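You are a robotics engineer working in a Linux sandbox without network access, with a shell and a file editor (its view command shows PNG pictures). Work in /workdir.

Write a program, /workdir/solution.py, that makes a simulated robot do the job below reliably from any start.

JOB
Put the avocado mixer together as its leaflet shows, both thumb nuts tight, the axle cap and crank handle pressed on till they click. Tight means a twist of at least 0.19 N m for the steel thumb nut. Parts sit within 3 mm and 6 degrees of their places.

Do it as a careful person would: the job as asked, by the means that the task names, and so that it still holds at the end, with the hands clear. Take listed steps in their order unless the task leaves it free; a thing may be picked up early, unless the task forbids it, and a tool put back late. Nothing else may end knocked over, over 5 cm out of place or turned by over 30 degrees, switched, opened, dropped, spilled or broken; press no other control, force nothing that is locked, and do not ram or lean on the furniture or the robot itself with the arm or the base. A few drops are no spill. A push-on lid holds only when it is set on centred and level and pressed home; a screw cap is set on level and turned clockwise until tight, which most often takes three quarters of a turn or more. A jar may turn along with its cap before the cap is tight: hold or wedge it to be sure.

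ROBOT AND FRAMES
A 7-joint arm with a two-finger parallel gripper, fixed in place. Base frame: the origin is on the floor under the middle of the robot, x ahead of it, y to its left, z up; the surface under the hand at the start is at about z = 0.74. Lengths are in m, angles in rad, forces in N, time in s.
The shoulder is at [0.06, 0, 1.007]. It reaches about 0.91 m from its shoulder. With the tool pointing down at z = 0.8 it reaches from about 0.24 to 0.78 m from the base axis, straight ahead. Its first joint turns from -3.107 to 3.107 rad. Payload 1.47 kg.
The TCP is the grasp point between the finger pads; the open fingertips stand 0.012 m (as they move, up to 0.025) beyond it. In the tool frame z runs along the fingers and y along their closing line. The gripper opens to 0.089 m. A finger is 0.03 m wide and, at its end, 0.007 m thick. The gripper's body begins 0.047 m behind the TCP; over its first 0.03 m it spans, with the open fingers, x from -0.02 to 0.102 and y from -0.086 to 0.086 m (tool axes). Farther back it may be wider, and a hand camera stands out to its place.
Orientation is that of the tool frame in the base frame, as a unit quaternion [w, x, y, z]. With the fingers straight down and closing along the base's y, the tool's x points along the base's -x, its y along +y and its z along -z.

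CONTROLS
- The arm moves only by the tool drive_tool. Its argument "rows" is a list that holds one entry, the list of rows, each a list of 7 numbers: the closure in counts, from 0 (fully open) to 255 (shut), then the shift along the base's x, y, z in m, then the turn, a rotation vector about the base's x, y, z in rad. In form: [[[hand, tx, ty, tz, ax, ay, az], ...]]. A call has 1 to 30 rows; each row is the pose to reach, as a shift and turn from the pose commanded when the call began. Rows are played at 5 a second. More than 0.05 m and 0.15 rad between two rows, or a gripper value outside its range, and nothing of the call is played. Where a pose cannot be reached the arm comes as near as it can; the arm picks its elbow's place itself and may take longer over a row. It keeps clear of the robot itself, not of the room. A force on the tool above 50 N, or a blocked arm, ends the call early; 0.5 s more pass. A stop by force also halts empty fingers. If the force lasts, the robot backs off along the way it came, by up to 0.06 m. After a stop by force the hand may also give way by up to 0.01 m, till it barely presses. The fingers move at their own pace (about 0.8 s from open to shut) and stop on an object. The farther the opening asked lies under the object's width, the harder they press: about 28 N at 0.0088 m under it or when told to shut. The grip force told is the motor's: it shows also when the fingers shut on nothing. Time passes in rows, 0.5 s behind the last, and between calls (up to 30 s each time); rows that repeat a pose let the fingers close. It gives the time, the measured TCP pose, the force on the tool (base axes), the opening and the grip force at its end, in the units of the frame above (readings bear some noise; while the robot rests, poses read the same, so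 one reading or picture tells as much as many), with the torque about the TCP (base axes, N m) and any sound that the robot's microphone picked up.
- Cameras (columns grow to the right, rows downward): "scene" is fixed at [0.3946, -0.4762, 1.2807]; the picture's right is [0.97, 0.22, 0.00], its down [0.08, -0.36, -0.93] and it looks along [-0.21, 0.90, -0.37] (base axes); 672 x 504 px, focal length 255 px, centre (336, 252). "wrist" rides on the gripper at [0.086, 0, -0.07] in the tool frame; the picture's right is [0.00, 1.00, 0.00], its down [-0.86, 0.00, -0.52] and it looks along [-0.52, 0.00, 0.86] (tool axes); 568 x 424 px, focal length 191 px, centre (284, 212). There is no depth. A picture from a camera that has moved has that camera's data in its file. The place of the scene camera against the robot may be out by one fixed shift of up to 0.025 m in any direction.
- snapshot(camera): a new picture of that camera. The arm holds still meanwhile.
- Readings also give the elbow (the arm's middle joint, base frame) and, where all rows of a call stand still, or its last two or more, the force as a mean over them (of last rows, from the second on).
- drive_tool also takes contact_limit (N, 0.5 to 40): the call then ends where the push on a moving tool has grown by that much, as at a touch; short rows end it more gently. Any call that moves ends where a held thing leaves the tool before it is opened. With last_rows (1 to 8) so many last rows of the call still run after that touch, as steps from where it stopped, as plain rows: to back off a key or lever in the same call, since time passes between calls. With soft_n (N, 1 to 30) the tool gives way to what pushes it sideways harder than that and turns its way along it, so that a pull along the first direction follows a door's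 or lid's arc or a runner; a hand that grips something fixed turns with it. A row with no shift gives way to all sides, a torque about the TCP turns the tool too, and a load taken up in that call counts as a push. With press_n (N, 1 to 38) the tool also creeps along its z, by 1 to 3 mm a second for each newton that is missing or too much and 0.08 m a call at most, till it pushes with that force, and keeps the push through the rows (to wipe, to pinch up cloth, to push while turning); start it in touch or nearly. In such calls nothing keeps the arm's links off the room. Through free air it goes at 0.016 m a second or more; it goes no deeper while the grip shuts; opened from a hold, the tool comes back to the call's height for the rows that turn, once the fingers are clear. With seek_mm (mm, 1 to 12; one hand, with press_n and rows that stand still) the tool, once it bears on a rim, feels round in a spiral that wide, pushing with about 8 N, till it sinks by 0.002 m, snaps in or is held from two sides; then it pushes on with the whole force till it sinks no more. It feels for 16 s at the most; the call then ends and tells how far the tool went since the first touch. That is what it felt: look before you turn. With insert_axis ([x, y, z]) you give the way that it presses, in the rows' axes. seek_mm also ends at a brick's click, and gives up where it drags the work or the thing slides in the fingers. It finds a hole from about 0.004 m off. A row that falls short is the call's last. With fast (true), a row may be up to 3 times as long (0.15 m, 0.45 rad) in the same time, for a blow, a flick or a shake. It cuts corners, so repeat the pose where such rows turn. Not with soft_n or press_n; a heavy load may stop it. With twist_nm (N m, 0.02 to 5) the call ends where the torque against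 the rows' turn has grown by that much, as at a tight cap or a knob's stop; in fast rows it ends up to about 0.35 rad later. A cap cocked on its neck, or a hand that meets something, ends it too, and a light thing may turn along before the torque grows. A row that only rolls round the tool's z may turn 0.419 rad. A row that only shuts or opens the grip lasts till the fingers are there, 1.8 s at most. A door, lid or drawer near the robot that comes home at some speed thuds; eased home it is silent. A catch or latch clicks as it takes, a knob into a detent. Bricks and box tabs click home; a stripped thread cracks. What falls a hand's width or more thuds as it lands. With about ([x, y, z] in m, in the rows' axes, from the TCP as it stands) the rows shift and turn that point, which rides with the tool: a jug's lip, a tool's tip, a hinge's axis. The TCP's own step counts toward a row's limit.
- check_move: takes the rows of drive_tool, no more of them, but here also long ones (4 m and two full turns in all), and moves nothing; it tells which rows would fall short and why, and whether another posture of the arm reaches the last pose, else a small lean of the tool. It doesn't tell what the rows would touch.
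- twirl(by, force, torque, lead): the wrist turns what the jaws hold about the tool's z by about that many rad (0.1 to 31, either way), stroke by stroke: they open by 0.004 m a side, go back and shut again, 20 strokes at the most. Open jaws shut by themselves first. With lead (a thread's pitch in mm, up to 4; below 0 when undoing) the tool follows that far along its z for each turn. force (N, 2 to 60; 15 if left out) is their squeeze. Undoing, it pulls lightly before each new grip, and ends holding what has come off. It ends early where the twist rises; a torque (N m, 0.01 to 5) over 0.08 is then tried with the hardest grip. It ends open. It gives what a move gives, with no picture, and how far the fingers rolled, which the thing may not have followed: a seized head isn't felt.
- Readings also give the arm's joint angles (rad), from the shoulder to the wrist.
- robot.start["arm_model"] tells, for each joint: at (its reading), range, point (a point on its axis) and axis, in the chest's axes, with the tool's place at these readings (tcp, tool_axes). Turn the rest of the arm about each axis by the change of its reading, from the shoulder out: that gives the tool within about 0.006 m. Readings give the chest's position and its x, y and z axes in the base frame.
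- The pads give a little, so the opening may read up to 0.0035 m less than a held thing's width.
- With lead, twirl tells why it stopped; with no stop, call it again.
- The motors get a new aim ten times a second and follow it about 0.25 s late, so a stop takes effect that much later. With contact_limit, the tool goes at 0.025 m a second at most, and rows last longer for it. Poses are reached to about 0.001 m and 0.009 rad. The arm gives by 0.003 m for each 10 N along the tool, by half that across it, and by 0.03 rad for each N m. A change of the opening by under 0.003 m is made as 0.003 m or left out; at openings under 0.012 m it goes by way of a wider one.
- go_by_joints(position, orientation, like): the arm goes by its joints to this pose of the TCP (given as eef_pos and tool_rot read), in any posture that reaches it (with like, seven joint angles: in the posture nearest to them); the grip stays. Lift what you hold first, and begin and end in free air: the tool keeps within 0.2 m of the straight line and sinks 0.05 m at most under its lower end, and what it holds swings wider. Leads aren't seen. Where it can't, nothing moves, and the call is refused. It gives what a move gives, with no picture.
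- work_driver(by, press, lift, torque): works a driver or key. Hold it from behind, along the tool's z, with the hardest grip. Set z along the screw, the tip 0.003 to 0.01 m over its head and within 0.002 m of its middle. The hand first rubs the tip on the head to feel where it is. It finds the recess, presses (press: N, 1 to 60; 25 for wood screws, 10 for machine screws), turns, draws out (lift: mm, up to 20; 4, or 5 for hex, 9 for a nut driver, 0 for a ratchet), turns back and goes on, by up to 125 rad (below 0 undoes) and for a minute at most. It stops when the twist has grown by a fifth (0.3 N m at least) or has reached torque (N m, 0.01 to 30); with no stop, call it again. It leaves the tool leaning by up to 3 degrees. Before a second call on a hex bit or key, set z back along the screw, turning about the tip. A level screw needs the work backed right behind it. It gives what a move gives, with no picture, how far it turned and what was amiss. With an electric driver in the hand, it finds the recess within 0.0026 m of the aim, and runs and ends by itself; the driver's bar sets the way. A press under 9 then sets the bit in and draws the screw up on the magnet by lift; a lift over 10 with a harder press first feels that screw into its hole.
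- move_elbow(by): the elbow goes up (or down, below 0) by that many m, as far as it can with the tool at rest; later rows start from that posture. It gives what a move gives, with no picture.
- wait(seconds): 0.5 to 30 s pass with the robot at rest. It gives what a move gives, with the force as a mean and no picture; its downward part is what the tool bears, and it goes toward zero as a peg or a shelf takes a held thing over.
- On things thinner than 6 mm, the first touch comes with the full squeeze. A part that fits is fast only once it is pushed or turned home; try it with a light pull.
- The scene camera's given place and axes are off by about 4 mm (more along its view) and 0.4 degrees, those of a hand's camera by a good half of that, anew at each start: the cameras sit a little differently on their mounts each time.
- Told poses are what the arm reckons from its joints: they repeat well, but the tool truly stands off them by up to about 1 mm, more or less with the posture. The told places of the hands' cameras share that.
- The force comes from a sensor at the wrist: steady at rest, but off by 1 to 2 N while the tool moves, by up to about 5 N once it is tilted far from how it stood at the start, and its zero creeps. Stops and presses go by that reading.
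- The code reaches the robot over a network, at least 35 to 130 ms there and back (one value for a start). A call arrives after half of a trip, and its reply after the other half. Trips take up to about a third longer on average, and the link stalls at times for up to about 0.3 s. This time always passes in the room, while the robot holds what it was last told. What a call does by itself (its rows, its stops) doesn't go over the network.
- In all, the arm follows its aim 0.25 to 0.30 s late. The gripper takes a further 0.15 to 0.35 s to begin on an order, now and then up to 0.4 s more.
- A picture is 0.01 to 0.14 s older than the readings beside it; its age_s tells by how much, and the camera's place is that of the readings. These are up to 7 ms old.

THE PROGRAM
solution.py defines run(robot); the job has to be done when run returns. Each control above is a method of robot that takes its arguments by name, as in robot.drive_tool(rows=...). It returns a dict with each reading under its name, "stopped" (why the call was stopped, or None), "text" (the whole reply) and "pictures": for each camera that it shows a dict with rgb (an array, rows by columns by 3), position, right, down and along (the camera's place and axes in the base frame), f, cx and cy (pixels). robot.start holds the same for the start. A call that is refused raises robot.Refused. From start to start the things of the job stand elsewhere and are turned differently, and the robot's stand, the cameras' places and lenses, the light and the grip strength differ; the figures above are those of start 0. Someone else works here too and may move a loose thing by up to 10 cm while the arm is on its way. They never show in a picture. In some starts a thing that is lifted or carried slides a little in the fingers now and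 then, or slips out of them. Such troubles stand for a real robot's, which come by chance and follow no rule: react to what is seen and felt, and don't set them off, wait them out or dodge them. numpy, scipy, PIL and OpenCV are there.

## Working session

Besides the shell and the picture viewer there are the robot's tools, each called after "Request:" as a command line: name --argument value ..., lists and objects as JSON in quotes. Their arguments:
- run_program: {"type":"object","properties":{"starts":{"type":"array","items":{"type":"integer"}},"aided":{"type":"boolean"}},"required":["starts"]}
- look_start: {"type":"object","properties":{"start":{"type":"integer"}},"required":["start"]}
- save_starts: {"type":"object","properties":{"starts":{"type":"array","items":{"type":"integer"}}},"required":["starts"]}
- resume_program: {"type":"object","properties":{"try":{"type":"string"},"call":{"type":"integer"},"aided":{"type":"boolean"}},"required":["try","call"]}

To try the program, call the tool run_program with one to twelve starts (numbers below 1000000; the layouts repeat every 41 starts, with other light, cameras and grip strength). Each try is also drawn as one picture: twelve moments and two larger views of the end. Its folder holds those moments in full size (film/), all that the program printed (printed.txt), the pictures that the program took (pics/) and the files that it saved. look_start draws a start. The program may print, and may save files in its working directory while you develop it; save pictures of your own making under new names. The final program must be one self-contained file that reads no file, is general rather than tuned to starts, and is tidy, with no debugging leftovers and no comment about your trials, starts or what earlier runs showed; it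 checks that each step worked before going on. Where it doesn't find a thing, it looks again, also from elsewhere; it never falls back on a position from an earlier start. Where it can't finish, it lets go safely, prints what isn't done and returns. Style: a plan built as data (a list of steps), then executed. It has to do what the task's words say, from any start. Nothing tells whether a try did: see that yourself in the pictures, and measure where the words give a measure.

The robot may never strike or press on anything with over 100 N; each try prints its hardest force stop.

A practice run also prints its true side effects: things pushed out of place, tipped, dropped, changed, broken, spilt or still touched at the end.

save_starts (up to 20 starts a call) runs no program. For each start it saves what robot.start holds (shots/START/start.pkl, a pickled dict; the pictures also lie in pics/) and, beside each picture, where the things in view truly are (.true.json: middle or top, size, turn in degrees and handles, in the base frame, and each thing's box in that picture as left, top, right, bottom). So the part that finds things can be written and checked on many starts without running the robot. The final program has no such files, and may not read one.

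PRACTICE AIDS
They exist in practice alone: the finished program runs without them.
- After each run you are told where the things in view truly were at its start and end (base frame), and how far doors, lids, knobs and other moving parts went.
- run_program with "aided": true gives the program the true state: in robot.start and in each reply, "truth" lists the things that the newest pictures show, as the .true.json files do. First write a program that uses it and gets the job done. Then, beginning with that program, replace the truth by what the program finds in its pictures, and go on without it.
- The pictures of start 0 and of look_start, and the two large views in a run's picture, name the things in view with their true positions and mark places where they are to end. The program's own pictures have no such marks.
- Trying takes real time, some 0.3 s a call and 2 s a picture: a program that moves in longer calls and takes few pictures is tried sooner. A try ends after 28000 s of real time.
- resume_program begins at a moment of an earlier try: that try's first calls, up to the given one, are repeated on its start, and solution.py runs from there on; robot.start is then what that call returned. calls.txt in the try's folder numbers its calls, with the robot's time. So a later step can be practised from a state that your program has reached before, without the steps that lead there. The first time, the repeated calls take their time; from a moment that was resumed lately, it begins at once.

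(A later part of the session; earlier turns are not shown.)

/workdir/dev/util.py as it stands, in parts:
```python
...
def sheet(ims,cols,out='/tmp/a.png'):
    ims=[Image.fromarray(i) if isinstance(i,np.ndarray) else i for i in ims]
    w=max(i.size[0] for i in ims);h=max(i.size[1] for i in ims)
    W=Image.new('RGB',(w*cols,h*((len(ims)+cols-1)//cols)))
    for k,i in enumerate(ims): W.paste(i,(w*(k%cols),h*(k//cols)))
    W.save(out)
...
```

```bash
cd /workdir && ls && cat dev/src/10_base.py dev/src/20_shapes.py
```

```text
dev
pics
runs
shots
solution.py
start0
"""Assembles the avocado mixer as its leaflet shows, guided by the hand camera and the wrist's force sensor."""
import itertools
from dataclasses import dataclass, field

import cv2
import numpy as np
from scipy import ndimage
from scipy.optimize import least_squares
from scipy.spatial.transform import Rotation

MM = 0.001
DEG = np.pi / 180
TABLE = 0.74
SHOULDER = np.array([0.06, 0.0, 1.007])
EX, EY, UP = np.eye(3)


# ---------------------------------------------------------------- geometry

def turn(vector):
    return cv2.Rodrigues(np.asarray(vector, float))[0]


def turn_vector(matrix):
    return Rotation.from_matrix(matrix).as_rotvec()


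def unit(vector):
    return vector / max(np.linalg.norm(vector), 1e-12)


def wrap(angle, period=2 * np.pi):
    return (angle + period / 2) % period - period / 2


def heading(angle):
    return np.array([np.cos(angle), np.sin(angle), 0.0])


def bearing(vector):
    return float(np.arctan2(vector[1], vector[0]))


def azimuth(point):
    return bearing(point - SHOULDER)


def radius(point):
    return float(np.hypot(*(point - SHOULDER)[:2]))


def flat(vector):
    return np.array([vector[0], vector[1], 0.0])


def at_height(point, z):
    return np.array([point[0], point[1], z])


def turn_between(a, b):
    """The smallest rotation that takes direction a to direction b."""
    axis = np.cross(a, b)
    if np.linalg.norm(axis) < 1e-9:
        axis = np.cross(a, EX if abs(a[0]) < 0.9 else EY) * 1e-9
    return turn(unit(axis) * np.arctan2(np.linalg.norm(axis), a @ b))


class Pose:
    """A place p and an orientation R."""

    def __init__(self, p=(0, 0, 0), R=None):
        self.p = np.array(p, float)
        self.R = np.eye(3) if R is None else np.array(R, float)

    def __matmul__(self, other):
        return Pose(self.p + self.R @ other.p, self.R @ other.R)

    def __call__(self, points):
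        return np.asarray(points, float) @ self.R.T + self.p

    def inverse(self):
        return Pose(-self.p @ self.R, self.R.T)

    def shifted(self, shift):
        return Pose(self.p + shift, self.R)

    def turned(self, vector, pivot=None):
        rotation = turn(vector)
        pivot = self.p if pivot is None else pivot
        return Pose(pivot + rotation @ (self.p - pivot), rotation @ self.R)

    def towards(self, other, share):
        return Pose(self.p + share * (other.p - self.p), turn(share * turn_vector(other.R @ self.R.T)) @ self.R)

    def angle_to(self, other):
        return float(np.linalg.norm(turn_vector(other.R @ self.R.T)))

    @property
    def axis(self):
        return self.R[:, 2]

    @property
    def yaw(self):
        return bearing(self.R[:, 0])

    @property
    def tilt(self):
        return float(np.arccos(np.clip(self.R[2, 2], -1, 1)))


def upright(point, yaw=0.0):
    return Pose(point, turn(UP * yaw))


def pointing_down(point, yaw, pitch=0.0):
    """A tool pose with the camera's side towards yaw; a positive pitch raises the camera."""
    side = heading(yaw)
    return Pose(point, np.array([side, np.cross(-UP, side), -UP]).T @ turn(EY * pitch))


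# ---------------------------------------------------------------- shapes (sizes in mm)

def circle(r, z, x=0.0, count=24):
    angles = np.arange(count) * 2 * np.pi / count
    return np.stack([x + r * np.cos(angles), r * np.sin(angles), np.full(count, z)], 1) * MM


def hexagon(across_flats, z, phase=0.0):
    return circle(across_flats / np.sqrt(3), z, count=6) @ turn(UP * phase).T


def rectangle(x0, x1, y0, y1, z):
    return np.array([[x0, y0, z], [x1, y0, z], [x1, y1, z], [x0, y1, z]]) * MM


@dataclass
class Block:
    """A convex solid between two rings of corners. Edges count with their weight in a fit."""
    low: np.ndarray
    high: np.ndarray
    weight: float = 1.0

    def __post_init__(self):
        self.round = len(self.low) > 8
        normals = np.cross(np.roll(self.low, -1, 0) - self.low, self.high - self.low)
        normals /= np.linalg.norm(normals, axis=1, keepdims=True)
        self.normals = np.vstack([normals, -UP, UP])
        self.offsets = np.r_[(normals * self.low).sum(1), -self.low[0, 2], self.high[0, 2]]

    def hides(self, points, eye, margin):
        """Whether the block, grown by margin, lies between each point and the eye."""
        depth = self.offsets + margin - points @ self.normals.T
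        rate = (eye - points) @ self.normals.T
        with np.errstate(divide="ignore", invalid="ignore"):
            crossing = depth / rate
        enter = np.where(rate < 0, crossing, 0.0).max(1).clip(0)
        leave = np.where(rate > 0, crossing, 1.0).min(1).clip(None, 1)
        return enter < leave

    def contour(self, eye):
        """The lines where a round block's wall turns away from the eye."""
        (a, ra), (b, rb) = [(ring.mean(0), np.linalg.norm(ring[0] - ring.mean(0))) for ring in (self.low, self.high)]
        ratio = (ra + (rb - ra) * (eye[2] - a[2]) / (b[2] - a[2])) / max(np.hypot(*(eye - a)[:2]), 1e-6)
        if abs(ratio) >= 1:
            return []
        sides = [heading(bearing(eye - a) + sign * np.arccos(ratio)) for sign in (1, -1)]
        return [(a + ra * side, b + rb * side) for side in sides]


def lathe(*profile, x=0.0, weight=1.0):
    """Round blocks along a profile of (radius, height) points."""
    return [Block(circle(*a, x), circle(*b, x), weight) for a, b in zip(profile, profile[1:]) if b[1] > a[1]]


def box(x0, x1, y0, y1, z0, z1, weight=1.0):
    return [Block(rectangle(x0, x1, y0, y1, z0), rectangle(x0, x1, y0, y1, z1), weight)]


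def hex_bar(across_flats, z0, z1, top=None, phase=0.0):
    return [Block(hexagon(across_flats, z0, phase), hexagon(top or across_flats, z1, phase))]


def along_line(a, b, spacing):
    count = max(2, round(np.linalg.norm(b - a) / spacing))
    shares = (np.arange(count)[:, None] + 0.5) / count
    return a + shares * (b - a), np.tile(unit(b - a), (count, 1))


def along_ring(ring, spacing):
    if len(ring) <= 8:
        sides = [along_line(a, b, spacing) for a, b in zip(ring, np.roll(ring, -1, 0))]
        return tuple(np.vstack(column) for column in zip(*sides))
    centre = ring.mean(0)
    r = np.linalg.norm(ring[0] - centre)
    spokes = circle(1000, 0, count=max(16, round(2 * np.pi * r / spacing)))
    return centre + r * spokes, np.cross(UP, spokes)


class Shape:
    """A part as convex blocks, and the rims of its holes."""

    def __init__(self, blocks, rims=(), spacing=1.5):
        self.blocks, self.rims, self.spacing = blocks, list(rims), spacing * MM
        rings = [(rim, 1.5) for rim in rims]
        for block in blocks:
            for ring in (block.low, block.high):
                if not any(ring.shape == known.shape and np.allclose(ring, known) for known, _ in rings):
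                    rings.append((ring, block.weight))
        self.lines = [(*along_ring(ring, self.spacing), weight) for ring, weight in rings]
        self.lines += [(*along_line(a, b, self.spacing), block.weight)
                       for block in blocks if not block.round for a, b in zip(block.low, block.high)]
        self.corners = np.vstack([ring for block in blocks for ring in (block.low, block.high)])
        self.height = self.corners[:, 2].max()
        self.middle = (self.corners.min(0) + self.corners.max(0)) / 2
        self.size = np.linalg.norm(self.corners - self.middle, axis=1).max()

    def hides(self, points, eye, margin):
        return np.any([block.hides(points, eye, margin) for block in self.blocks], 0)

    def edges(self, eye):
        """Points, tangents and weights of the edges that the eye sees, all in the part's frame."""
        lines = self.lines + [(*along_line(a, b, self.spacing), block.weight)
                              for block in self.blocks if block.round for a, b in block.contour(eye)]
        points, tangents = (np.vstack([line[i] for line in lines]) for i in (0, 1))
        weights = np.concatenate([np.full(len(line[0]), line[2]) for line in lines])
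        seen = (weights > 0) & ~self.hides(points, eye, -0.15 * MM)
        return points[seen], tangents[seen], weights[seen]
```

```bash
cd /workdir && cat dev/src/30_vision.py dev/src/40_arm.py
```

```text
# ---------------------------------------------------------------- pictures and fitting

class View:
    """A picture with its camera's pose (x right, y down, z ahead) and the things that may hide others in it."""

    def __init__(self, picture, correction=Pose(), screens=()):
        self.told = Pose(picture["position"], np.array([picture[key] for key in ("right", "down", "along")]).T)
        self.told.R = Rotation.from_matrix(self.told.R).as_matrix()
        self.pose = self.told @ correction
        self.f = picture["f"]
        self.centre = np.array([picture["cx"], picture["cy"]]) - 0.5
        self.rgb = np.asarray(picture["rgb"])[..., :3].astype(np.float32)
        self.smooth = cv2.GaussianBlur(self.rgb, (0, 0), 0.6)
        self.screens = list(screens)

    def pixels(self, points):
        local = (points - self.pose.p) @ self.pose.R
        return self.centre + self.f * local[..., :2] / np.maximum(local[..., 2:], 1e-3)

    def rays(self, pixels):
        slopes = (np.asarray(pixels, float) - self.centre) / self.f
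        return np.concatenate([slopes, np.ones_like(slopes[..., :1])], -1) @ self.pose.R.T

    def on_level(self, pixels, z):
        rays = self.rays(pixels)
        return self.pose.p + rays * (z - self.pose.p[2]) / np.minimum(rays[..., 2:], -1e-6)

    def within(self, pixels, border=2):
        return np.all((pixels > border) & (pixels < np.array(self.rgb.shape[1::-1]) - 1 - border), -1)

    def sample(self, pixels, image=None):
        image = self.smooth if image is None else image
        rows = np.asarray(pixels, np.float32).reshape(len(pixels), -1, 2)
        values = cv2.remap(image, rows, None, cv2.INTER_LINEAR, borderMode=cv2.BORDER_REPLICATE)
        return values.reshape(pixels.shape[:-1] + image.shape[2:])

    def open_to(self, points, others=()):
        """Whether each point lies in the picture with nothing known in front of it."""
        seen = self.within(self.pixels(points))
        for shape, pose in [*self.screens, *others]:
            back = pose.inverse()
            seen &= ~shape.hides(back(points), back(self.pose.p), 0.3 * MM)
        return seen

    def edges(self, shape, pose, others=()):
        """A shape's visible edge points (its own frame), their normals in the picture and their weights."""
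        points, tangents, weights = shape.edges(pose.inverse()(self.pose.p))
        world = pose(points)
        steps = self.pixels(world + 0.1 * MM * tangents @ pose.R.T) - self.pixels(world)
        lengths = np.linalg.norm(steps, axis=1)
        weights = weights * np.minimum(1, lengths * shape.spacing / (0.1 * MM) / 1.5)
        seen = self.open_to(world, others) & (lengths > 1e-3)
        return points[seen], (steps[seen] / lengths[seen, None])[:, ::-1] * (1, -1), weights[seen]

    def contrast(self, pixels, normals):
        """How clearly an edge with these normals passes through these pixels, from 0 to 1."""
        along = normals[..., ::-1] * (1, -1)
        across, lengthwise = (np.linalg.norm(self.sample(pixels + step) - self.sample(pixels - step), axis=-1)
                              for step in (0.8 * normals, 0.8 * along))
        strength = np.maximum(across - lengthwise, 0)
        return strength / (strength + 18)

    def nearest_edges(self, pixels, normals, reach):
        """The distance along each normal to the likeliest edge, and how much it can be trusted."""
        offsets = np.arange(-reach - 1, reach + 1.01, 0.5)
        line = pixels[:, None] + offsets[:, None] * normals[:, None]
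        along = 0.8 * (normals[:, ::-1] * (1, -1))[:, None]
        profile = (self.sample(line) + self.sample(line + along) + self.sample(line - along)) / 3
        slope = np.linalg.norm(profile[:, 2:] - profile[:, :-2], axis=-1)
        before, middle, after = slope[:, :-2], slope[:, 1:-1], slope[:, 2:]
        worth = np.sqrt(middle) * np.exp(-0.5 * (offsets[2:-2] / (0.7 * reach)) ** 2)
        best = np.argmax(np.where((middle >= before) & (middle > after), worth, 0), 1)
        before, middle, after = (row[np.arange(len(best)), best] for row in (before, middle, after))
        peak = (middle >= before) & (middle > after)
        fine = 0.25 * (before - after) / np.minimum(before - 2 * middle + after, -1e-6)
        return offsets[2:-2][best] + fine.clip(-0.25, 0.25), peak * middle ** 2 / (middle ** 2 + 12 ** 2)


def agreement(shape, pose, views, others=(), shifts=None):
    """How well a shape's edges lie on those of the pictures, for the pose or for each shift of it."""
    moves = np.zeros((1, 3)) if shifts is None else shifts
    total, count = np.zeros(len(moves)), 1e-9
    for view in views:
        points, normals, weights = view.edges(shape, pose, others)
        if len(points):
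            total += view.contrast(view.pixels(pose(points) + moves[:, None]), normals) @ weights
            count += weights.sum()
    return total[0] / count if shifts is None else total / count


def refine(shape, pose, views, spread, others=(), pivot=None, axes=np.eye(3), reaches=(4, 3, 2, 1.5, 1.5)):
    """Pulls a pose onto the pictures' edges. spread: how far it may shift along and turn about the axes."""
    pivot = shape.middle if pivot is None else pivot
    basis = np.kron(np.eye(2), axes) * spread
    gone = np.zeros(6)
    for reach in reaches:
        rows, gaps, trust = [], [], []
        centre = pose(pivot)
        for view in views:
            points, normals, weights = view.edges(shape, pose, others)
            if not len(points):
                continue
            world = pose(points)
            pixels = view.pixels(world)
            gap, sure = view.nearest_edges(pixels, normals, reach)
            pull = np.stack([((view.pixels(world + 1e-5 * e) - pixels) * normals).sum(1) / 1e-5 for e in np.eye(3)], 1)
            rows.append(np.hstack([pull, np.cross(world - centre, pull)]) @ basis)
            gaps.append(gap)
            trust.append(sure * weights)
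        if not rows:
            break
        rows, gaps, trust = np.vstack(rows), np.concatenate(gaps), np.concatenate(trust)
        step = np.zeros(6)
        for _ in range(4):
            weights = trust / (1 + ((gaps - rows @ step) / (0.35 * reach)) ** 2)
            step = np.linalg.solve(rows.T * weights @ rows + np.eye(6), rows.T @ (weights * gaps) - gone)
        gone += step
        move = basis @ step
        pose = pose.turned(move[3:], centre).shifted(move[:3])
    return pose


def grid(reach, step, first=EX, second=EY):
    """Shifts on a square grid within a circle."""
    ticks = np.arange(-int(reach / step), int(reach / step) + 1) * step
    a, b = (part.ravel() for part in np.meshgrid(ticks, ticks))
    inside = np.hypot(a, b) <= reach + 1e-9
    return a[inside, None] * first + b[inside, None] * second


def slide(shape, poses, views, shifts, others=()):
    """The best of these poses under all these shifts."""
    scores = np.array([agreement(shape, pose, views, others, shifts) for pose in poses])
    i, j = np.unravel_index(np.argmax(scores), scores.shape)
    return poses[i].shifted(shifts[j])


# ---------------------------------------------------------------- the arm

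class Trouble(Exception):
    """Something did not go as planned; the step may be tried again."""


FULL_OPENING = 88.8 * MM
ARM_REACH = 0.640
WRIST_RANGE = 2.7


def fingertip(opening):
    """How far the fingertips stand beyond the TCP."""
    return np.sqrt(0.054 ** 2 - (opening / 2 - 0.009) ** 2) - 0.0286


def hand_shape(opening):
    """The fingers and the gripper's body in the tool frame."""
    half, tip = opening / 2 / MM, fingertip(opening) / MM
    blocks = box(-28, 28, -53, 53, -155, -47)
    for side in (1, -1):
        for thickness, z0, z1 in ((7, tip - 15, tip), (15, tip - 50, tip - 15), (46, tip - 85, tip - 42)):
            blocks += box(-15.5, 15.5, *sorted((side * half, side * (half + thickness))), z0, z1)
    return Shape(blocks, spacing=6)


def lean_of(tool):
    """The rotation that leans a tool from straight down, and its yaw before that."""
    lean = turn_between(-UP, tool.axis)
    return lean, bearing(lean.T @ tool.R[:, 0])


def wrist_turn(tool):
    return wrap(lean_of(tool)[1] - azimuth(tool.p))


def wrist_centre(tool):
    return tool.p - 0.247 * tool.axis - 0.076 * lean_of(tool)[0] @ heading(azimuth(tool.p))


def reachable(tool):
    return 0.17 < np.linalg.norm(wrist_centre(tool) - SHOULDER) < ARM_REACH and abs(wrist_turn(tool)) < WRIST_RANGE


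class Arm:
    """Drives the tool to absolute poses and keeps track of the pose last commanded."""

    def __init__(self, robot):
        self.robot = robot
        self.closure = 0
        self.read(robot.start)
        self.aim = self.here

    def read(self, reply):
        w, x, y, z = reply["tool_rot"]
        self.reply = reply
        self.here = Pose(reply["eef_pos"], Rotation.from_quat([x, y, z, w]).as_matrix())
        self.opening = reply["gripper_width"]
        self.force = np.array(reply.get("mean force", reply["wrist_force"]))
        return reply

    def play(self, poses, **options):
        """Plays poses as rows. Returns whether all of them were reached."""
        for first in range(0, len(poses), 30):
            chunk, start = poses[first:first + 30], self.aim
            rows = [[self.closure, *map(float, pose.p - start.p), *map(float, turn_vector(pose.R @ start.R.T))]
                    for pose in chunk]
            reply = self.read(self.robot.drive_tool(rows=[rows], **options))
            if reply["stopped"] or "short by" in reply["text"]:
                self.aim = self.stopped_at([start, *chunk]) if "row's line" in str(reply["stopped"]) else self.here
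                return False
            self.aim = chunk[-1]
            if "press_n" in options or "soft_n" in options:
                self.aim = self.here
        return True

    def stopped_at(self, path):
        nearest = []
        for a, b in zip(path, path[1:]):
            way = np.r_[b.p - a.p, 0.05 * turn_vector(b.R @ a.R.T)]
            gone = np.r_[self.here.p - a.p, 0.05 * turn_vector(self.here.R @ a.R.T)]
            share = np.clip(gone @ way / max(way @ way, 1e-12), 0, 1)
            nearest.append((np.linalg.norm(gone - share * way), a.towards(b, share)))
        return min(nearest, key=lambda entry: entry[0])[1]

    def line(self, goal, step=0.045, swing=0.14, start=None):
        start = start or self.aim
        count = int(max(1, np.ceil(np.linalg.norm(goal.p - start.p) / step), np.ceil(start.angle_to(goal) / swing)))
        return [start.towards(goal, (i + 1) / count) for i in range(count)]

    def arc(self, start, goal):
        """Poses round the shoulder that keep the last joint within its range."""
        def polar(tool):
            return np.r_[azimuth(tool.p), radius(tool.p), tool.p[2], wrist_turn(tool),
                         turn_vector(lean_of(tool)[0]) @ turn(UP * azimuth(tool.p))]

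        a, b = polar(start), polar(goal)
        change = np.abs(b - a)
        count = int(max(1, np.ceil(np.linalg.norm(change[:3] * (max(a[1], b[1]), 1, 1)) / 0.046),
                        np.ceil((change[0] + change[3] + 1.5 * np.linalg.norm(change[4:])) / 0.14)))
        poses = []
        for az, r, z, roll, *lean in np.linspace(a, b, count + 1)[1:]:
            level = pointing_down(at_height(SHOULDER + r * heading(az), z), az + roll)
            poses.append(level.turned(turn(UP * az) @ lean))
        return poses

    def move(self, goal, step=0.045):
        """A move through free air."""
        self.follow(self.line(goal, step))

    def follow(self, poses):
        if not self.play(poses) and (self.reply["stopped"] or np.linalg.norm(self.here.p - poses[-1].p) > 4 * MM
                                     or self.here.angle_to(poses[-1]) > 0.05):
            raise Trouble(f"the arm did not get there ({self.reply['stopped'] or 'out of reach'})")
        slack = np.linalg.norm(self.here.p - self.aim.p) > 2 * MM or self.here.angle_to(self.aim) > 0.015
        self.aim = self.aim.towards(self.here, 0.7 if slack else 0.12)

    def travel(self, goal, height):
        """Up to a safe height, round to the goal and down to it."""
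        height = max(height, min(self.aim.p[2], goal.p[2]))
        start, end = (self.overhead(pose, height) for pose in (self.aim, goal))
        poses = self.rise(self.aim, start) + self.arc(start, end)
        self.follow(poses + self.rise(goal, end)[-2::-1] + [goal])

    def rise(self, low, high):
        if high.p[2] - low.p[2] < 1e-4:
            return []
        knee = low.shifted(UP * (high.p[2] - low.p[2]) * (1 if np.allclose(low.p[:2], high.p[:2]) else 0.4))
        while not reachable(knee) and knee.p[2] > low.p[2] + 0.01:
            knee = knee.shifted(-0.01 * UP)
        return self.line(knee, start=low) + self.line(high, start=knee)

    @staticmethod
    def overhead(tool, height):
        """The pose at that height over the tool's, drawn in as far as the reach asks."""
        pose = Pose(at_height(tool.p, max(height, tool.p[2])), tool.R)
        while np.linalg.norm(wrist_centre(pose) - SHOULDER) > ARM_REACH and pose.p[2] > tool.p[2] and radius(pose.p) > 0.4:
            pose = pose.shifted(-0.005 * heading(azimuth(pose.p)))
        return pose

    def touch(self, goal, force, step=0.005):
        """Goes towards the goal until the push grows by that force. Returns whether it got there."""
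        return self.play(self.line(goal, step, swing=0.05), contact_limit=force)

    def set_opening(self, opening):
        self.closure = int(np.clip(round((89.5 * MM - opening) / (0.353 * MM)), 0, 255))
        self.play([self.aim])

    def rest(self, seconds=0.5):
        self.read(self.robot.wait(seconds=seconds))
        return self.force

    def raise_elbow(self):
        if abs(self.reply["joint angles"][2]) > 0.5:
            try:
                self.read(self.robot.move_elbow(by=0.2))
            except self.robot.Refused:
                pass
```

```bash
cd /workdir && cat dev/util.py dev/dimfit.py dev/t_survey.py dev/build.py; ls runs runs/009_start1 runs/009_start1/pics
```

```text
import json,pickle,numpy as np
from PIL import Image
def load(path):
    c=json.load(open(path+'.json')); c={k:(np.array(v) if isinstance(v,list) else v) for k,v in c.items()}
    c['rgb']=np.array(Image.open(path+'.png').convert('RGB')); return c
def ray(c,u,v):
    d=c['along']+c['right']*(u-c['cx'])/c['f']+c['down']*(v-c['cy'])/c['f']; return d/np.linalg.norm(d)
def hit(c,u,v,z):
    d=ray(c,u,v); return c['position']+d*(z-c['position'][2])/d[2]
def proj(c,p):
    q=np.asarray(p)-c['position']; z=q@c['along']; return np.stack([c['cx']+c['f']*(q@c['right'])/z,c['cy']+c['f']*(q@c['down'])/z],-1)
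def sheet(ims,cols,out='/tmp/a.png'):
    ims=[Image.fromarray(i) if isinstance(i,np.ndarray) else i for i in ims]
    w=max(i.size[0] for i in ims);h=max(i.size[1] for i in ims)
    W=Image.new('RGB',(w*cols,h*((len(ims)+cols-1)//cols)))
    for k,i in enumerate(ims): W.paste(i,(w*(k%cols),h*(k//cols)))
    W.save(out)
def zoom(c,p,half,size=400):
    u,v=proj(c,p); return Image.fromarray(c['rgb']).transform((size,size),Image.EXTENT,(u-half,v-half,u+half,v+half),Image.BICUBIC)
# dev: fit ring sizes from multi-view pictures
from util import *
import glob,cv2,sys
exec(''.join(open(f).read() for f in ['src/10_base.py','src/20_shapes.py','src/30_vision.py']))
def pics(run,cam='wrist'): return [load(f[:-4]) for f in sorted(glob.glob(f'/workdir/runs/{run}*/pics/*{cam}.png'))]
def overlay(view,items,centre=None,half=None,size=400,others=()):
    sh,po=items[0]
    px=view.pixels(po(sh.corners)); c=(px.min(0)+px.max(0))/2 if centre is None else view.pixels(np.array(centre)); h=half or min(290,(px.max(0)-px.min(0)).max()/2*1.25+4)
    s=size/2/h
    M=np.array([[s,0,size/2-s*c[0]],[0,s,size/2-s*c[1]]])
    im=cv2.warpAffine(view.rgb,M,(size,size),flags=cv2.INTER_CUBIC).clip(0,255); im=(255*(im/255)**.75).astype(np.uint8).copy()
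    for sh,po in items:
        P,N,W=view.edges(sh,po,others)
        for q in view.pixels(po(P))*s+M[:,2]: cv2.circle(im,(int(q[0]*16),int(q[1]*16)),14,(0,255,0) if 1 else 0,-1,cv2.LINE_AA,4)
    return im
def joint(objs,cal=np.zeros(7),fitcal=True,iters=(3,2,1.5,1.5),fitdims=True):
    # objs: dict(make, dims(dict), free(list), pose, pics, dof)
    cal=cal.copy()
    def mk(pic,cal):
        v=View(pic,Pose(cal[:3]*MM,turn(cal[3:6]*MM))); v.f=v.f*(1+cal[6]*MM); return v
    for o in objs: o['views']=[mk(p,cal) for p in o['pics']]
    for reach in iters:
        J=[];G=[];W=[];cols=7
        for o in objs: o['col']=cols; cols+=6+len(o['free'])+3*len(o['pics'])
        prior=np.zeros(cols); prior[:7]=np.array([1/2.5]*3+[1/4.]*3+[1/3.]) if fitcal else 1e3; off=np.zeros(cols); off[:7]=cal if fitcal else 0
        for o in objs:
            sh=o['make'](**o['dims']); po=o['pose']; c0=o['col']; nf=len(o['free'])
            prior[c0:c0+6]=[1/s for s in o['dof']]; prior[c0+6:c0+6+nf]=1/3. if fitdims else 1e3; prior[c0+6+nf:c0+6+nf+3*len(o['pics'])]=1/.15
            if 'z0' in o: off[c0+2]=(po.p[2]-o['z0'])/MM
            alts=[o['make'](**{**o['dims'],k:o['dims'][k]+.01}) for k in o['free']]
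            for vi,v in enumerate(o['views']):
                v.pose=v.told@Pose(cal[:3]*MM,turn(cal[3:6]*MM)); v.f=190.6*(1+cal[6]*MM)
                P,N,w=v.edges(sh,po)
                if not len(P): continue
                X=po(P); px=v.pixels(X); g,s=v.nearest_edges(px,N,reach)
                j=np.zeros((len(P),cols))
                pull=np.stack([((v.pixels(X+1e-5*e)-px)*N).sum(1)/1e-5 for e in np.eye(3)],1)*MM
                j[:,:3]=-pull@v.pose.R; j[:,3:6]=-np.cross(X-v.pose.p,pull)@v.pose.R; j[:,6]=((px-v.centre)*N).sum(1)*MM
                j[:,c0:c0+3]=pull; j[:,c0+3:c0+6]=np.cross(X-po(sh.middle),pull)
                j[:,c0+6+nf+3*vi:c0+9+nf+3*vi]=pull
                eye=po.inverse()(v.pose.p)
                def allp(s): return np.vstack([l[0] for l in s.lines]+[along_line(a,b,s.spacing)[0] for bl in s.blocks if bl.round for a,b in bl.contour(eye)])
                A=allp(sh); idx=np.argmin(((P[:,None]-A[None])**2).sum(-1),1)
                for k,al in enumerate(alts):
                    B=allp(al)
                    if B.shape==A.shape: j[:,c0+6+k]=(pull*(((B-A)[idx]/MM/.01)@po.R.T)).sum(1)
                J.append(j);G.append(g);W.append(s*w)
        J=np.vstack(J);G=np.concatenate(G);W=np.concatenate(W); x=np.zeros(cols)
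        for _ in range(5):
            w=W/(1+((G-J@x)/(.3*reach))**2); H=J.T*w@J+np.diag(prior**2); x=np.linalg.solve(H,J.T@(w*G)-prior**2*off)
        cal+=x[:7]; sd=np.sqrt(np.diag(np.linalg.inv(H)))
        for o in objs:
            c0=o['col']; sh=o['make'](**o['dims']); o['pose']=o['pose'].turned(x[c0+3:c0+6]*MM,o['pose'](sh.middle)).shifted(x[c0:c0+3]*MM)
            for k,n in enumerate(o['free']): o['dims'][n]+=x[c0+6+k]
            o['sd']=sd[c0+6:c0+6+len(o['free'])]; o['vo']=x[c0+6+len(o['free']):c0+6+len(o['free'])+3*len(o['pics'])].reshape(-1,3)
    for o in objs:
        for v in o['views']: v.pose=v.told@Pose(cal[:3]*MM,turn(cal[3:6]*MM)); v.f=190.6*(1+cal[6]*MM)
    print('rms',np.sqrt((w*(G-J@x)**2).sum()/w.sum()).round(3),'cal',cal.round(2),sd[:7].round(2))
    return cal
def report(objs):
    for o in objs: print(o['name'],o['pose'].p.round(4),'yaw %.1f tilt %.1f'%(o['pose'].yaw/DEG,o['pose'].tilt/DEG),' '.join('%s=%.2f(%.2f)'%(k,o['dims'][k],s) for k,s in zip(o['free'],o['sd'])))
def run(robot):
    arm=Arm(robot); import pickle
    arm.move(arm.aim.shifted(UP*max(0,1.04-arm.aim.p[2])))
    arm.raise_elbow()
    T={}
    for az,r,roll in [(-12,.45,90),(20,.45,90),(52,.45,90),(84,.45,90),(104,.62,-90),(72,.62,-90),(40,.62,-90),(8,.62,-90)]:
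        g=pointing_down(at_height(SHOULDER+r*heading(az*DEG),1.04),(az+roll)*DEG)
        arm.travel(g,1.04); arm.raise_elbow()
        o=robot.snapshot(camera='wrist')
        for t in o['truth']: T[(t['name'],tuple(t['centre']))]=t
        print(arm.reply['joint angles'],((arm.here.p-g.p)*1000).round(1),arm.reply['time_s'])
    pickle.dump(list(T.values()),open('truth.pkl','wb'))
    print(len(T))
import glob,sys,os
os.chdir('/workdir/dev')
src=''.join(open(f).read() for f in sorted(glob.glob('src/*.py')))
extra=''.join('\n\n'+open(f).read() for f in sys.argv[1:])
open('../solution.py','w').write(src.rstrip()+'\n'+extra)
compile(src+extra,'solution.py','exec')
runs:
002_start1
003_start0
004_start0
005_start0
006_start0
007_start0
008_start0
009_start1
009_start11
009_start16
009_start2
009_start3
009_start4
009_start5
009_start8

runs/009_start1:
calls.txt
film
film.png
pics
printed.txt
solution.py
truth.pkl

runs/009_start1/pics:
000_scene.json
000_scene.png
000_wrist.json
000_wrist.png
003_wrist.json
003_wrist.png
006_wrist.json
006_wrist.png
008_wrist.json
008_wrist.png
010_wrist.json
010_wrist.png
013_wrist.json
013_wrist.png
015_wrist.json
015_wrist.png
018_wrist.json
018_wrist.png
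020_wrist.json
020_wrist.png
```

```bash
cd /workdir/dev && cat d1.py d2.py; python -c "
from util import *
import glob
for s in (2,16):
    fs=sorted(glob.glob(f'/workdir/runs/009_start{s}/pics/*wrist.png'))
    sheet([Image.open(f) for f in fs],3,f'/tmp/s{s}.png')
"
```

```text
from dimfit import *
C=pics('006')[1:]; B=pics('005')[1:]
FL=[5,5,.3,.01,.01,50]; RD=[5,5,.3,.01,.01,.01]
def O(name,make,dims,p,yaw,pp,dof=FL,fixed=(),R=None):
    return dict(name=name,make=make,dims=dict(dims),free=[k for k in dims if k not in fixed],pose=upright(p,yaw*DEG) if R is None else Pose(p,R),pics=pp,dof=dof,z0=p[2])
stand=lambda L,W,H,rr,rp,hs,ru,ht,px: Shape(box(-L,L,-W,W,0,H)+sum([lathe((rp,H),(rp,hs),(ru,hs),(ru,ht-2),(ru-1.2,ht),x=x) for x in (-px,px)],[]),[circle(rr,H)],3)
deck=lambda L,W,H,px,rp,rc,x1,r1,x2,r2: Shape(box(-L,L,-W,W,0,H),[circle(rp,H,-px),circle(rp,H,px),circle(rc,H),circle(r1,H,x1),circle(r2,H,x2)],2)
plate=lambda L,W,H,px,rp,x1,r1,x2,r2: Shape(box(-L,L,-W,W,0,H),[circle(rp,H,-px),circle(rp,H,px),circle(r1,H,x1),circle(r2,H,x2)],2)
bush=lambda rs,h1,r,H,rb: Shape(lathe((rs,0),(rs,h1),(r,h1),(r,H)),[circle(rb,H)],1)
tube=lambda r,H,rb: Shape(lathe((r,0),(r,H)),[circle(rb,H)],1)
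cap=lambda r,h1,r2,H: Shape(lathe((r,0),(r,h1),(r2,H)),[],1)
bowl=lambda r0,r1,h1,r,H,ri: Shape(lathe((r0,0),(r1,h1),(r,H)),[circle(ri,H)],3)
guard=lambda r,h,rh,H,rb,r2: Shape(lathe((r,0),(r,h),weight=.5)+lathe((rh,h),(rh,H)),[circle(rb,H),circle(r2,h)],2)
objs=[O('stand',stand,dict(L=116,W=60,H=14,rr=35,rp=7,hs=116,ru=4,ht=182,px=100),(.415,.445,.74),-59,C[28:32],fixed=['ht']),
O('deck',deck,dict(L=114,W=22,H=12,px=100,rp=4.6,rc=8.3,x1=28,r1=4.3,x2=56,r2=4.3),(.331,.338,.755),-46,[B[9],B[10],C[28],C[29],C[31],C[30]],fixed=['H']),
O('plate',plate,dict(L=114,W=17,H=6,px=100,rp=4.6,x1=28,r1=4.6,x2=56,r2=5.5),(.277,.287,.755),-46,[B[9],B[10],B[7],C[29],C[31],C[30]],fixed=['H']),
O('bush',bush,dict(rs=8,h1=12,r=11,H=18,rb=5.3),(.477,.007,.74),0,C[0:3],RD),
O('nut',tube,dict(r=12.5,H=13,rb=4.3),(.549,.071,.74),0,[C[3],C[4],B[1],B[2]],RD),
O('sleeve',tube,dict(r=8.5,H=38,rb=4.7),(.568,.172,.74),0,[C[3],C[4],B[2],B[3]],RD),
O('cap',cap,dict(r=8,h1=12.5,r2=6.5,H=14),(.249,.202,.74),0,[C[11],C[12],B[7]],RD),
O('bowl',bowl,dict(r0=34,r1=53,h1=35,r=58,H=76,ri=55),(.3,.689,.74),0,C[25:28]+C[23:25],RD),
O('guard',guard,dict(r=60,h=3,rh=11,H=23,rb=5.5,r2=52),(.546,.288,.74),0,[B[5],B[3],C[5],C[6],C[28]],RD),
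]
if __name__=='__main__':
    cal=joint(objs,iters=(5,4,3),fitdims=False)
    cal=joint(objs,cal,iters=(4,3,3,2,2,1.5,1.5)); report(objs)
    print(objs[0]['vo'].round(2),objs[3]['vo'].round(2))
    pickle.dump(cal,open('cal0.pkl','wb'))
    Z=[]
    for o,k in zip(objs,((0,1),(0,1),(0,),(0,),(0,),(0,),(0,),(1,3),(0,))):
        for i in k: Z.append(overlay(o['views'][i],[(o['make'](**o['dims']),o['pose'])],size=450))
    sheet(Z,4)
from d1 import *
cal=pickle.load(open('cal0.pkl','rb'))
objs=objs[1:3]+[objs[7]]
for o in objs[:2]: o['dims']['x2']=64; o['dims']['x1']=32
objs[2]['pics']=C[25:28]+[C[29],C[30],C[31]]+C[20:22]
drive=lambda r0,h0,r,h1,rh,H,af,ph: Shape(lathe((r0,0),(r0,h0))+lathe((r,h0),(r,h1),weight=.3)+lathe((rh,h1),(rh,H)),[hexagon(af,H,ph*DEG)],1)
double=lambda r,h0,rp,h1,rh,H,rb: Shape(lathe((r,0),(r,h0),(rp,h0),(rp,h1),weight=.3)+lathe((rh,h1),(rh,H)),[circle(rb,H)],1)
small=lambda r,h0,rh,H,af,ph: Shape(lathe((r,0),(r,h0),weight=.3)+lathe((rh,h0),(rh,H)),[hexagon(af,H,ph*DEG)],1)
handle=lambda r0,r1,h1,r2,H: Shape(lathe((r0,0),(r1,h1),(r2,H)),[],1)
crank=lambda r,H,af,ph,L,W,z0,z1,px,rp,hp,c: Shape(lathe((r,0),(r,H))+box(5,L,-W,W,z0,z1)+lathe((rp,z1),(rp,hp-1.5),(rp-c,hp),x=px),[hexagon(af,H,ph*DEG)],1)
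short=lambda r,H,c: Shape(lathe((r,8),(r,H-c),(r-c,H)),[],1)
long=lambda r,h0,af,h1,rt,H,c,ph: Shape(lathe((r,8),(r,h0))+hex_bar(af,h0,h1,phase=ph*DEG)+lathe((rt,h1),(rt,H-c),(rt-c,H)),[],1)
paddle=lambda rh,hh,rs,hs,af,hc,at,H,L,W,z0,z1,ph: Shape(lathe((rh,0),(rh,hh),(rs,hh),(rs,hs))+hex_bar(af,hs,hc,phase=ph*DEG)+hex_bar(af,hc,H,at,phase=ph*DEG)+box(-L,L,-W,W,z0,z1),[],1.5)
block=lambda L,W,H: Shape(box(-L,L,-W,W,0,H),[],2)
FR=[5,5,.5,20,20,50]
Rc=turn(UP*(-127+180)*DEG)@turn(EY*19*DEG)
objs+=[O('drive',drive,dict(r0=7,h0=14,r=21,h1=23,rh=7.5,H=36.5,af=8.6,ph=0),(.352,.108,.74),41,[C[9],C[10],B[6]],RD),
O('double',double,dict(r=21,h0=8,rp=9.5,h1=24,rh=7.5,H=36,rb=4.3),(.164,.292,.74),0,[C[13],C[14],B[8],B[7]],RD),
O('small',small,dict(r=9.5,h0=9,rh=7,H=21,af=8.6,ph=0),(.175,.646,.74),175,[C[23],C[24]],RD),
O('handle',handle,dict(r0=9,r1=12,h1=33,r2=8,H=40),(.6325,.086,.749),0,[C[3],C[4],B[2],B[1],B[3]],[5,5,5,100,100,100],R=turn_between(UP,unit(heading(168*DEG)+UP*.09))),
O('crank',crank,dict(r=10,H=26,af=8.6,ph=0,L=62,W=7,z0=19,z1=25,px=55,rp=3.5,hp=42,c=1),(-.013,.535,.743),0,C[15:19],[5,5,5,100,100,100],R=turn(UP*(-127)*DEG)@turn(EY*19*DEG)),
O('short',short,dict(r=4,H=53,c=1),(.444,.193,.746),0,C[5:9],FR),
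O('long',long,dict(r=4,h0=14,af=8,h1=80,rt=3,H=91,c=1,ph=0),(.462,.149,.746),-69,C[5:9],[5,5,.3,20,20,.01]),
O('paddle',paddle,dict(rh=8,hh=66,rs=4.8,hs=122,af=8,hc=137,at=6,H=140,L=46,W=2,z0=46,z1=50,ph=0),(.108,.57,.75),-39,C[19:23],FR),
O('block',block,dict(L=40,W=16,H=14),(.453,.171,.74),-69,C[5:9]),
]
c=Pose(cal[:3]*MM,turn(cal[3:6]*MM))
for o in objs[3:]:
    if o['name'] in('handle','crank'):
        del o['z0']
        V=[View(p,c) for p in o['pics']]; sh=o['make'](**o['dims'])
        ps=[o['pose'].turned(UP*a,o['pose'](sh.middle)) for a in (0,np.pi)]
        o['pose']=slide(sh,ps,V,grid(.015,.001))
joint(objs,cal,False,iters=(5,4,3),fitdims=False)
joint(objs,cal,False,iters=(6,5,4,3,3,2,2,1.5,1.5)); report(objs)
Z=[]
for o,k in zip(objs[2:],((3,4),(0,),(0,3),(0,),(0,1),(0,2),(0,),(0,1),(0,2),(1,))):
    for i in k: Z.append(overlay(o['views'][i],[(o['make'](**o['dims']),o['pose'])],size=450))
sheet(Z,4)
```

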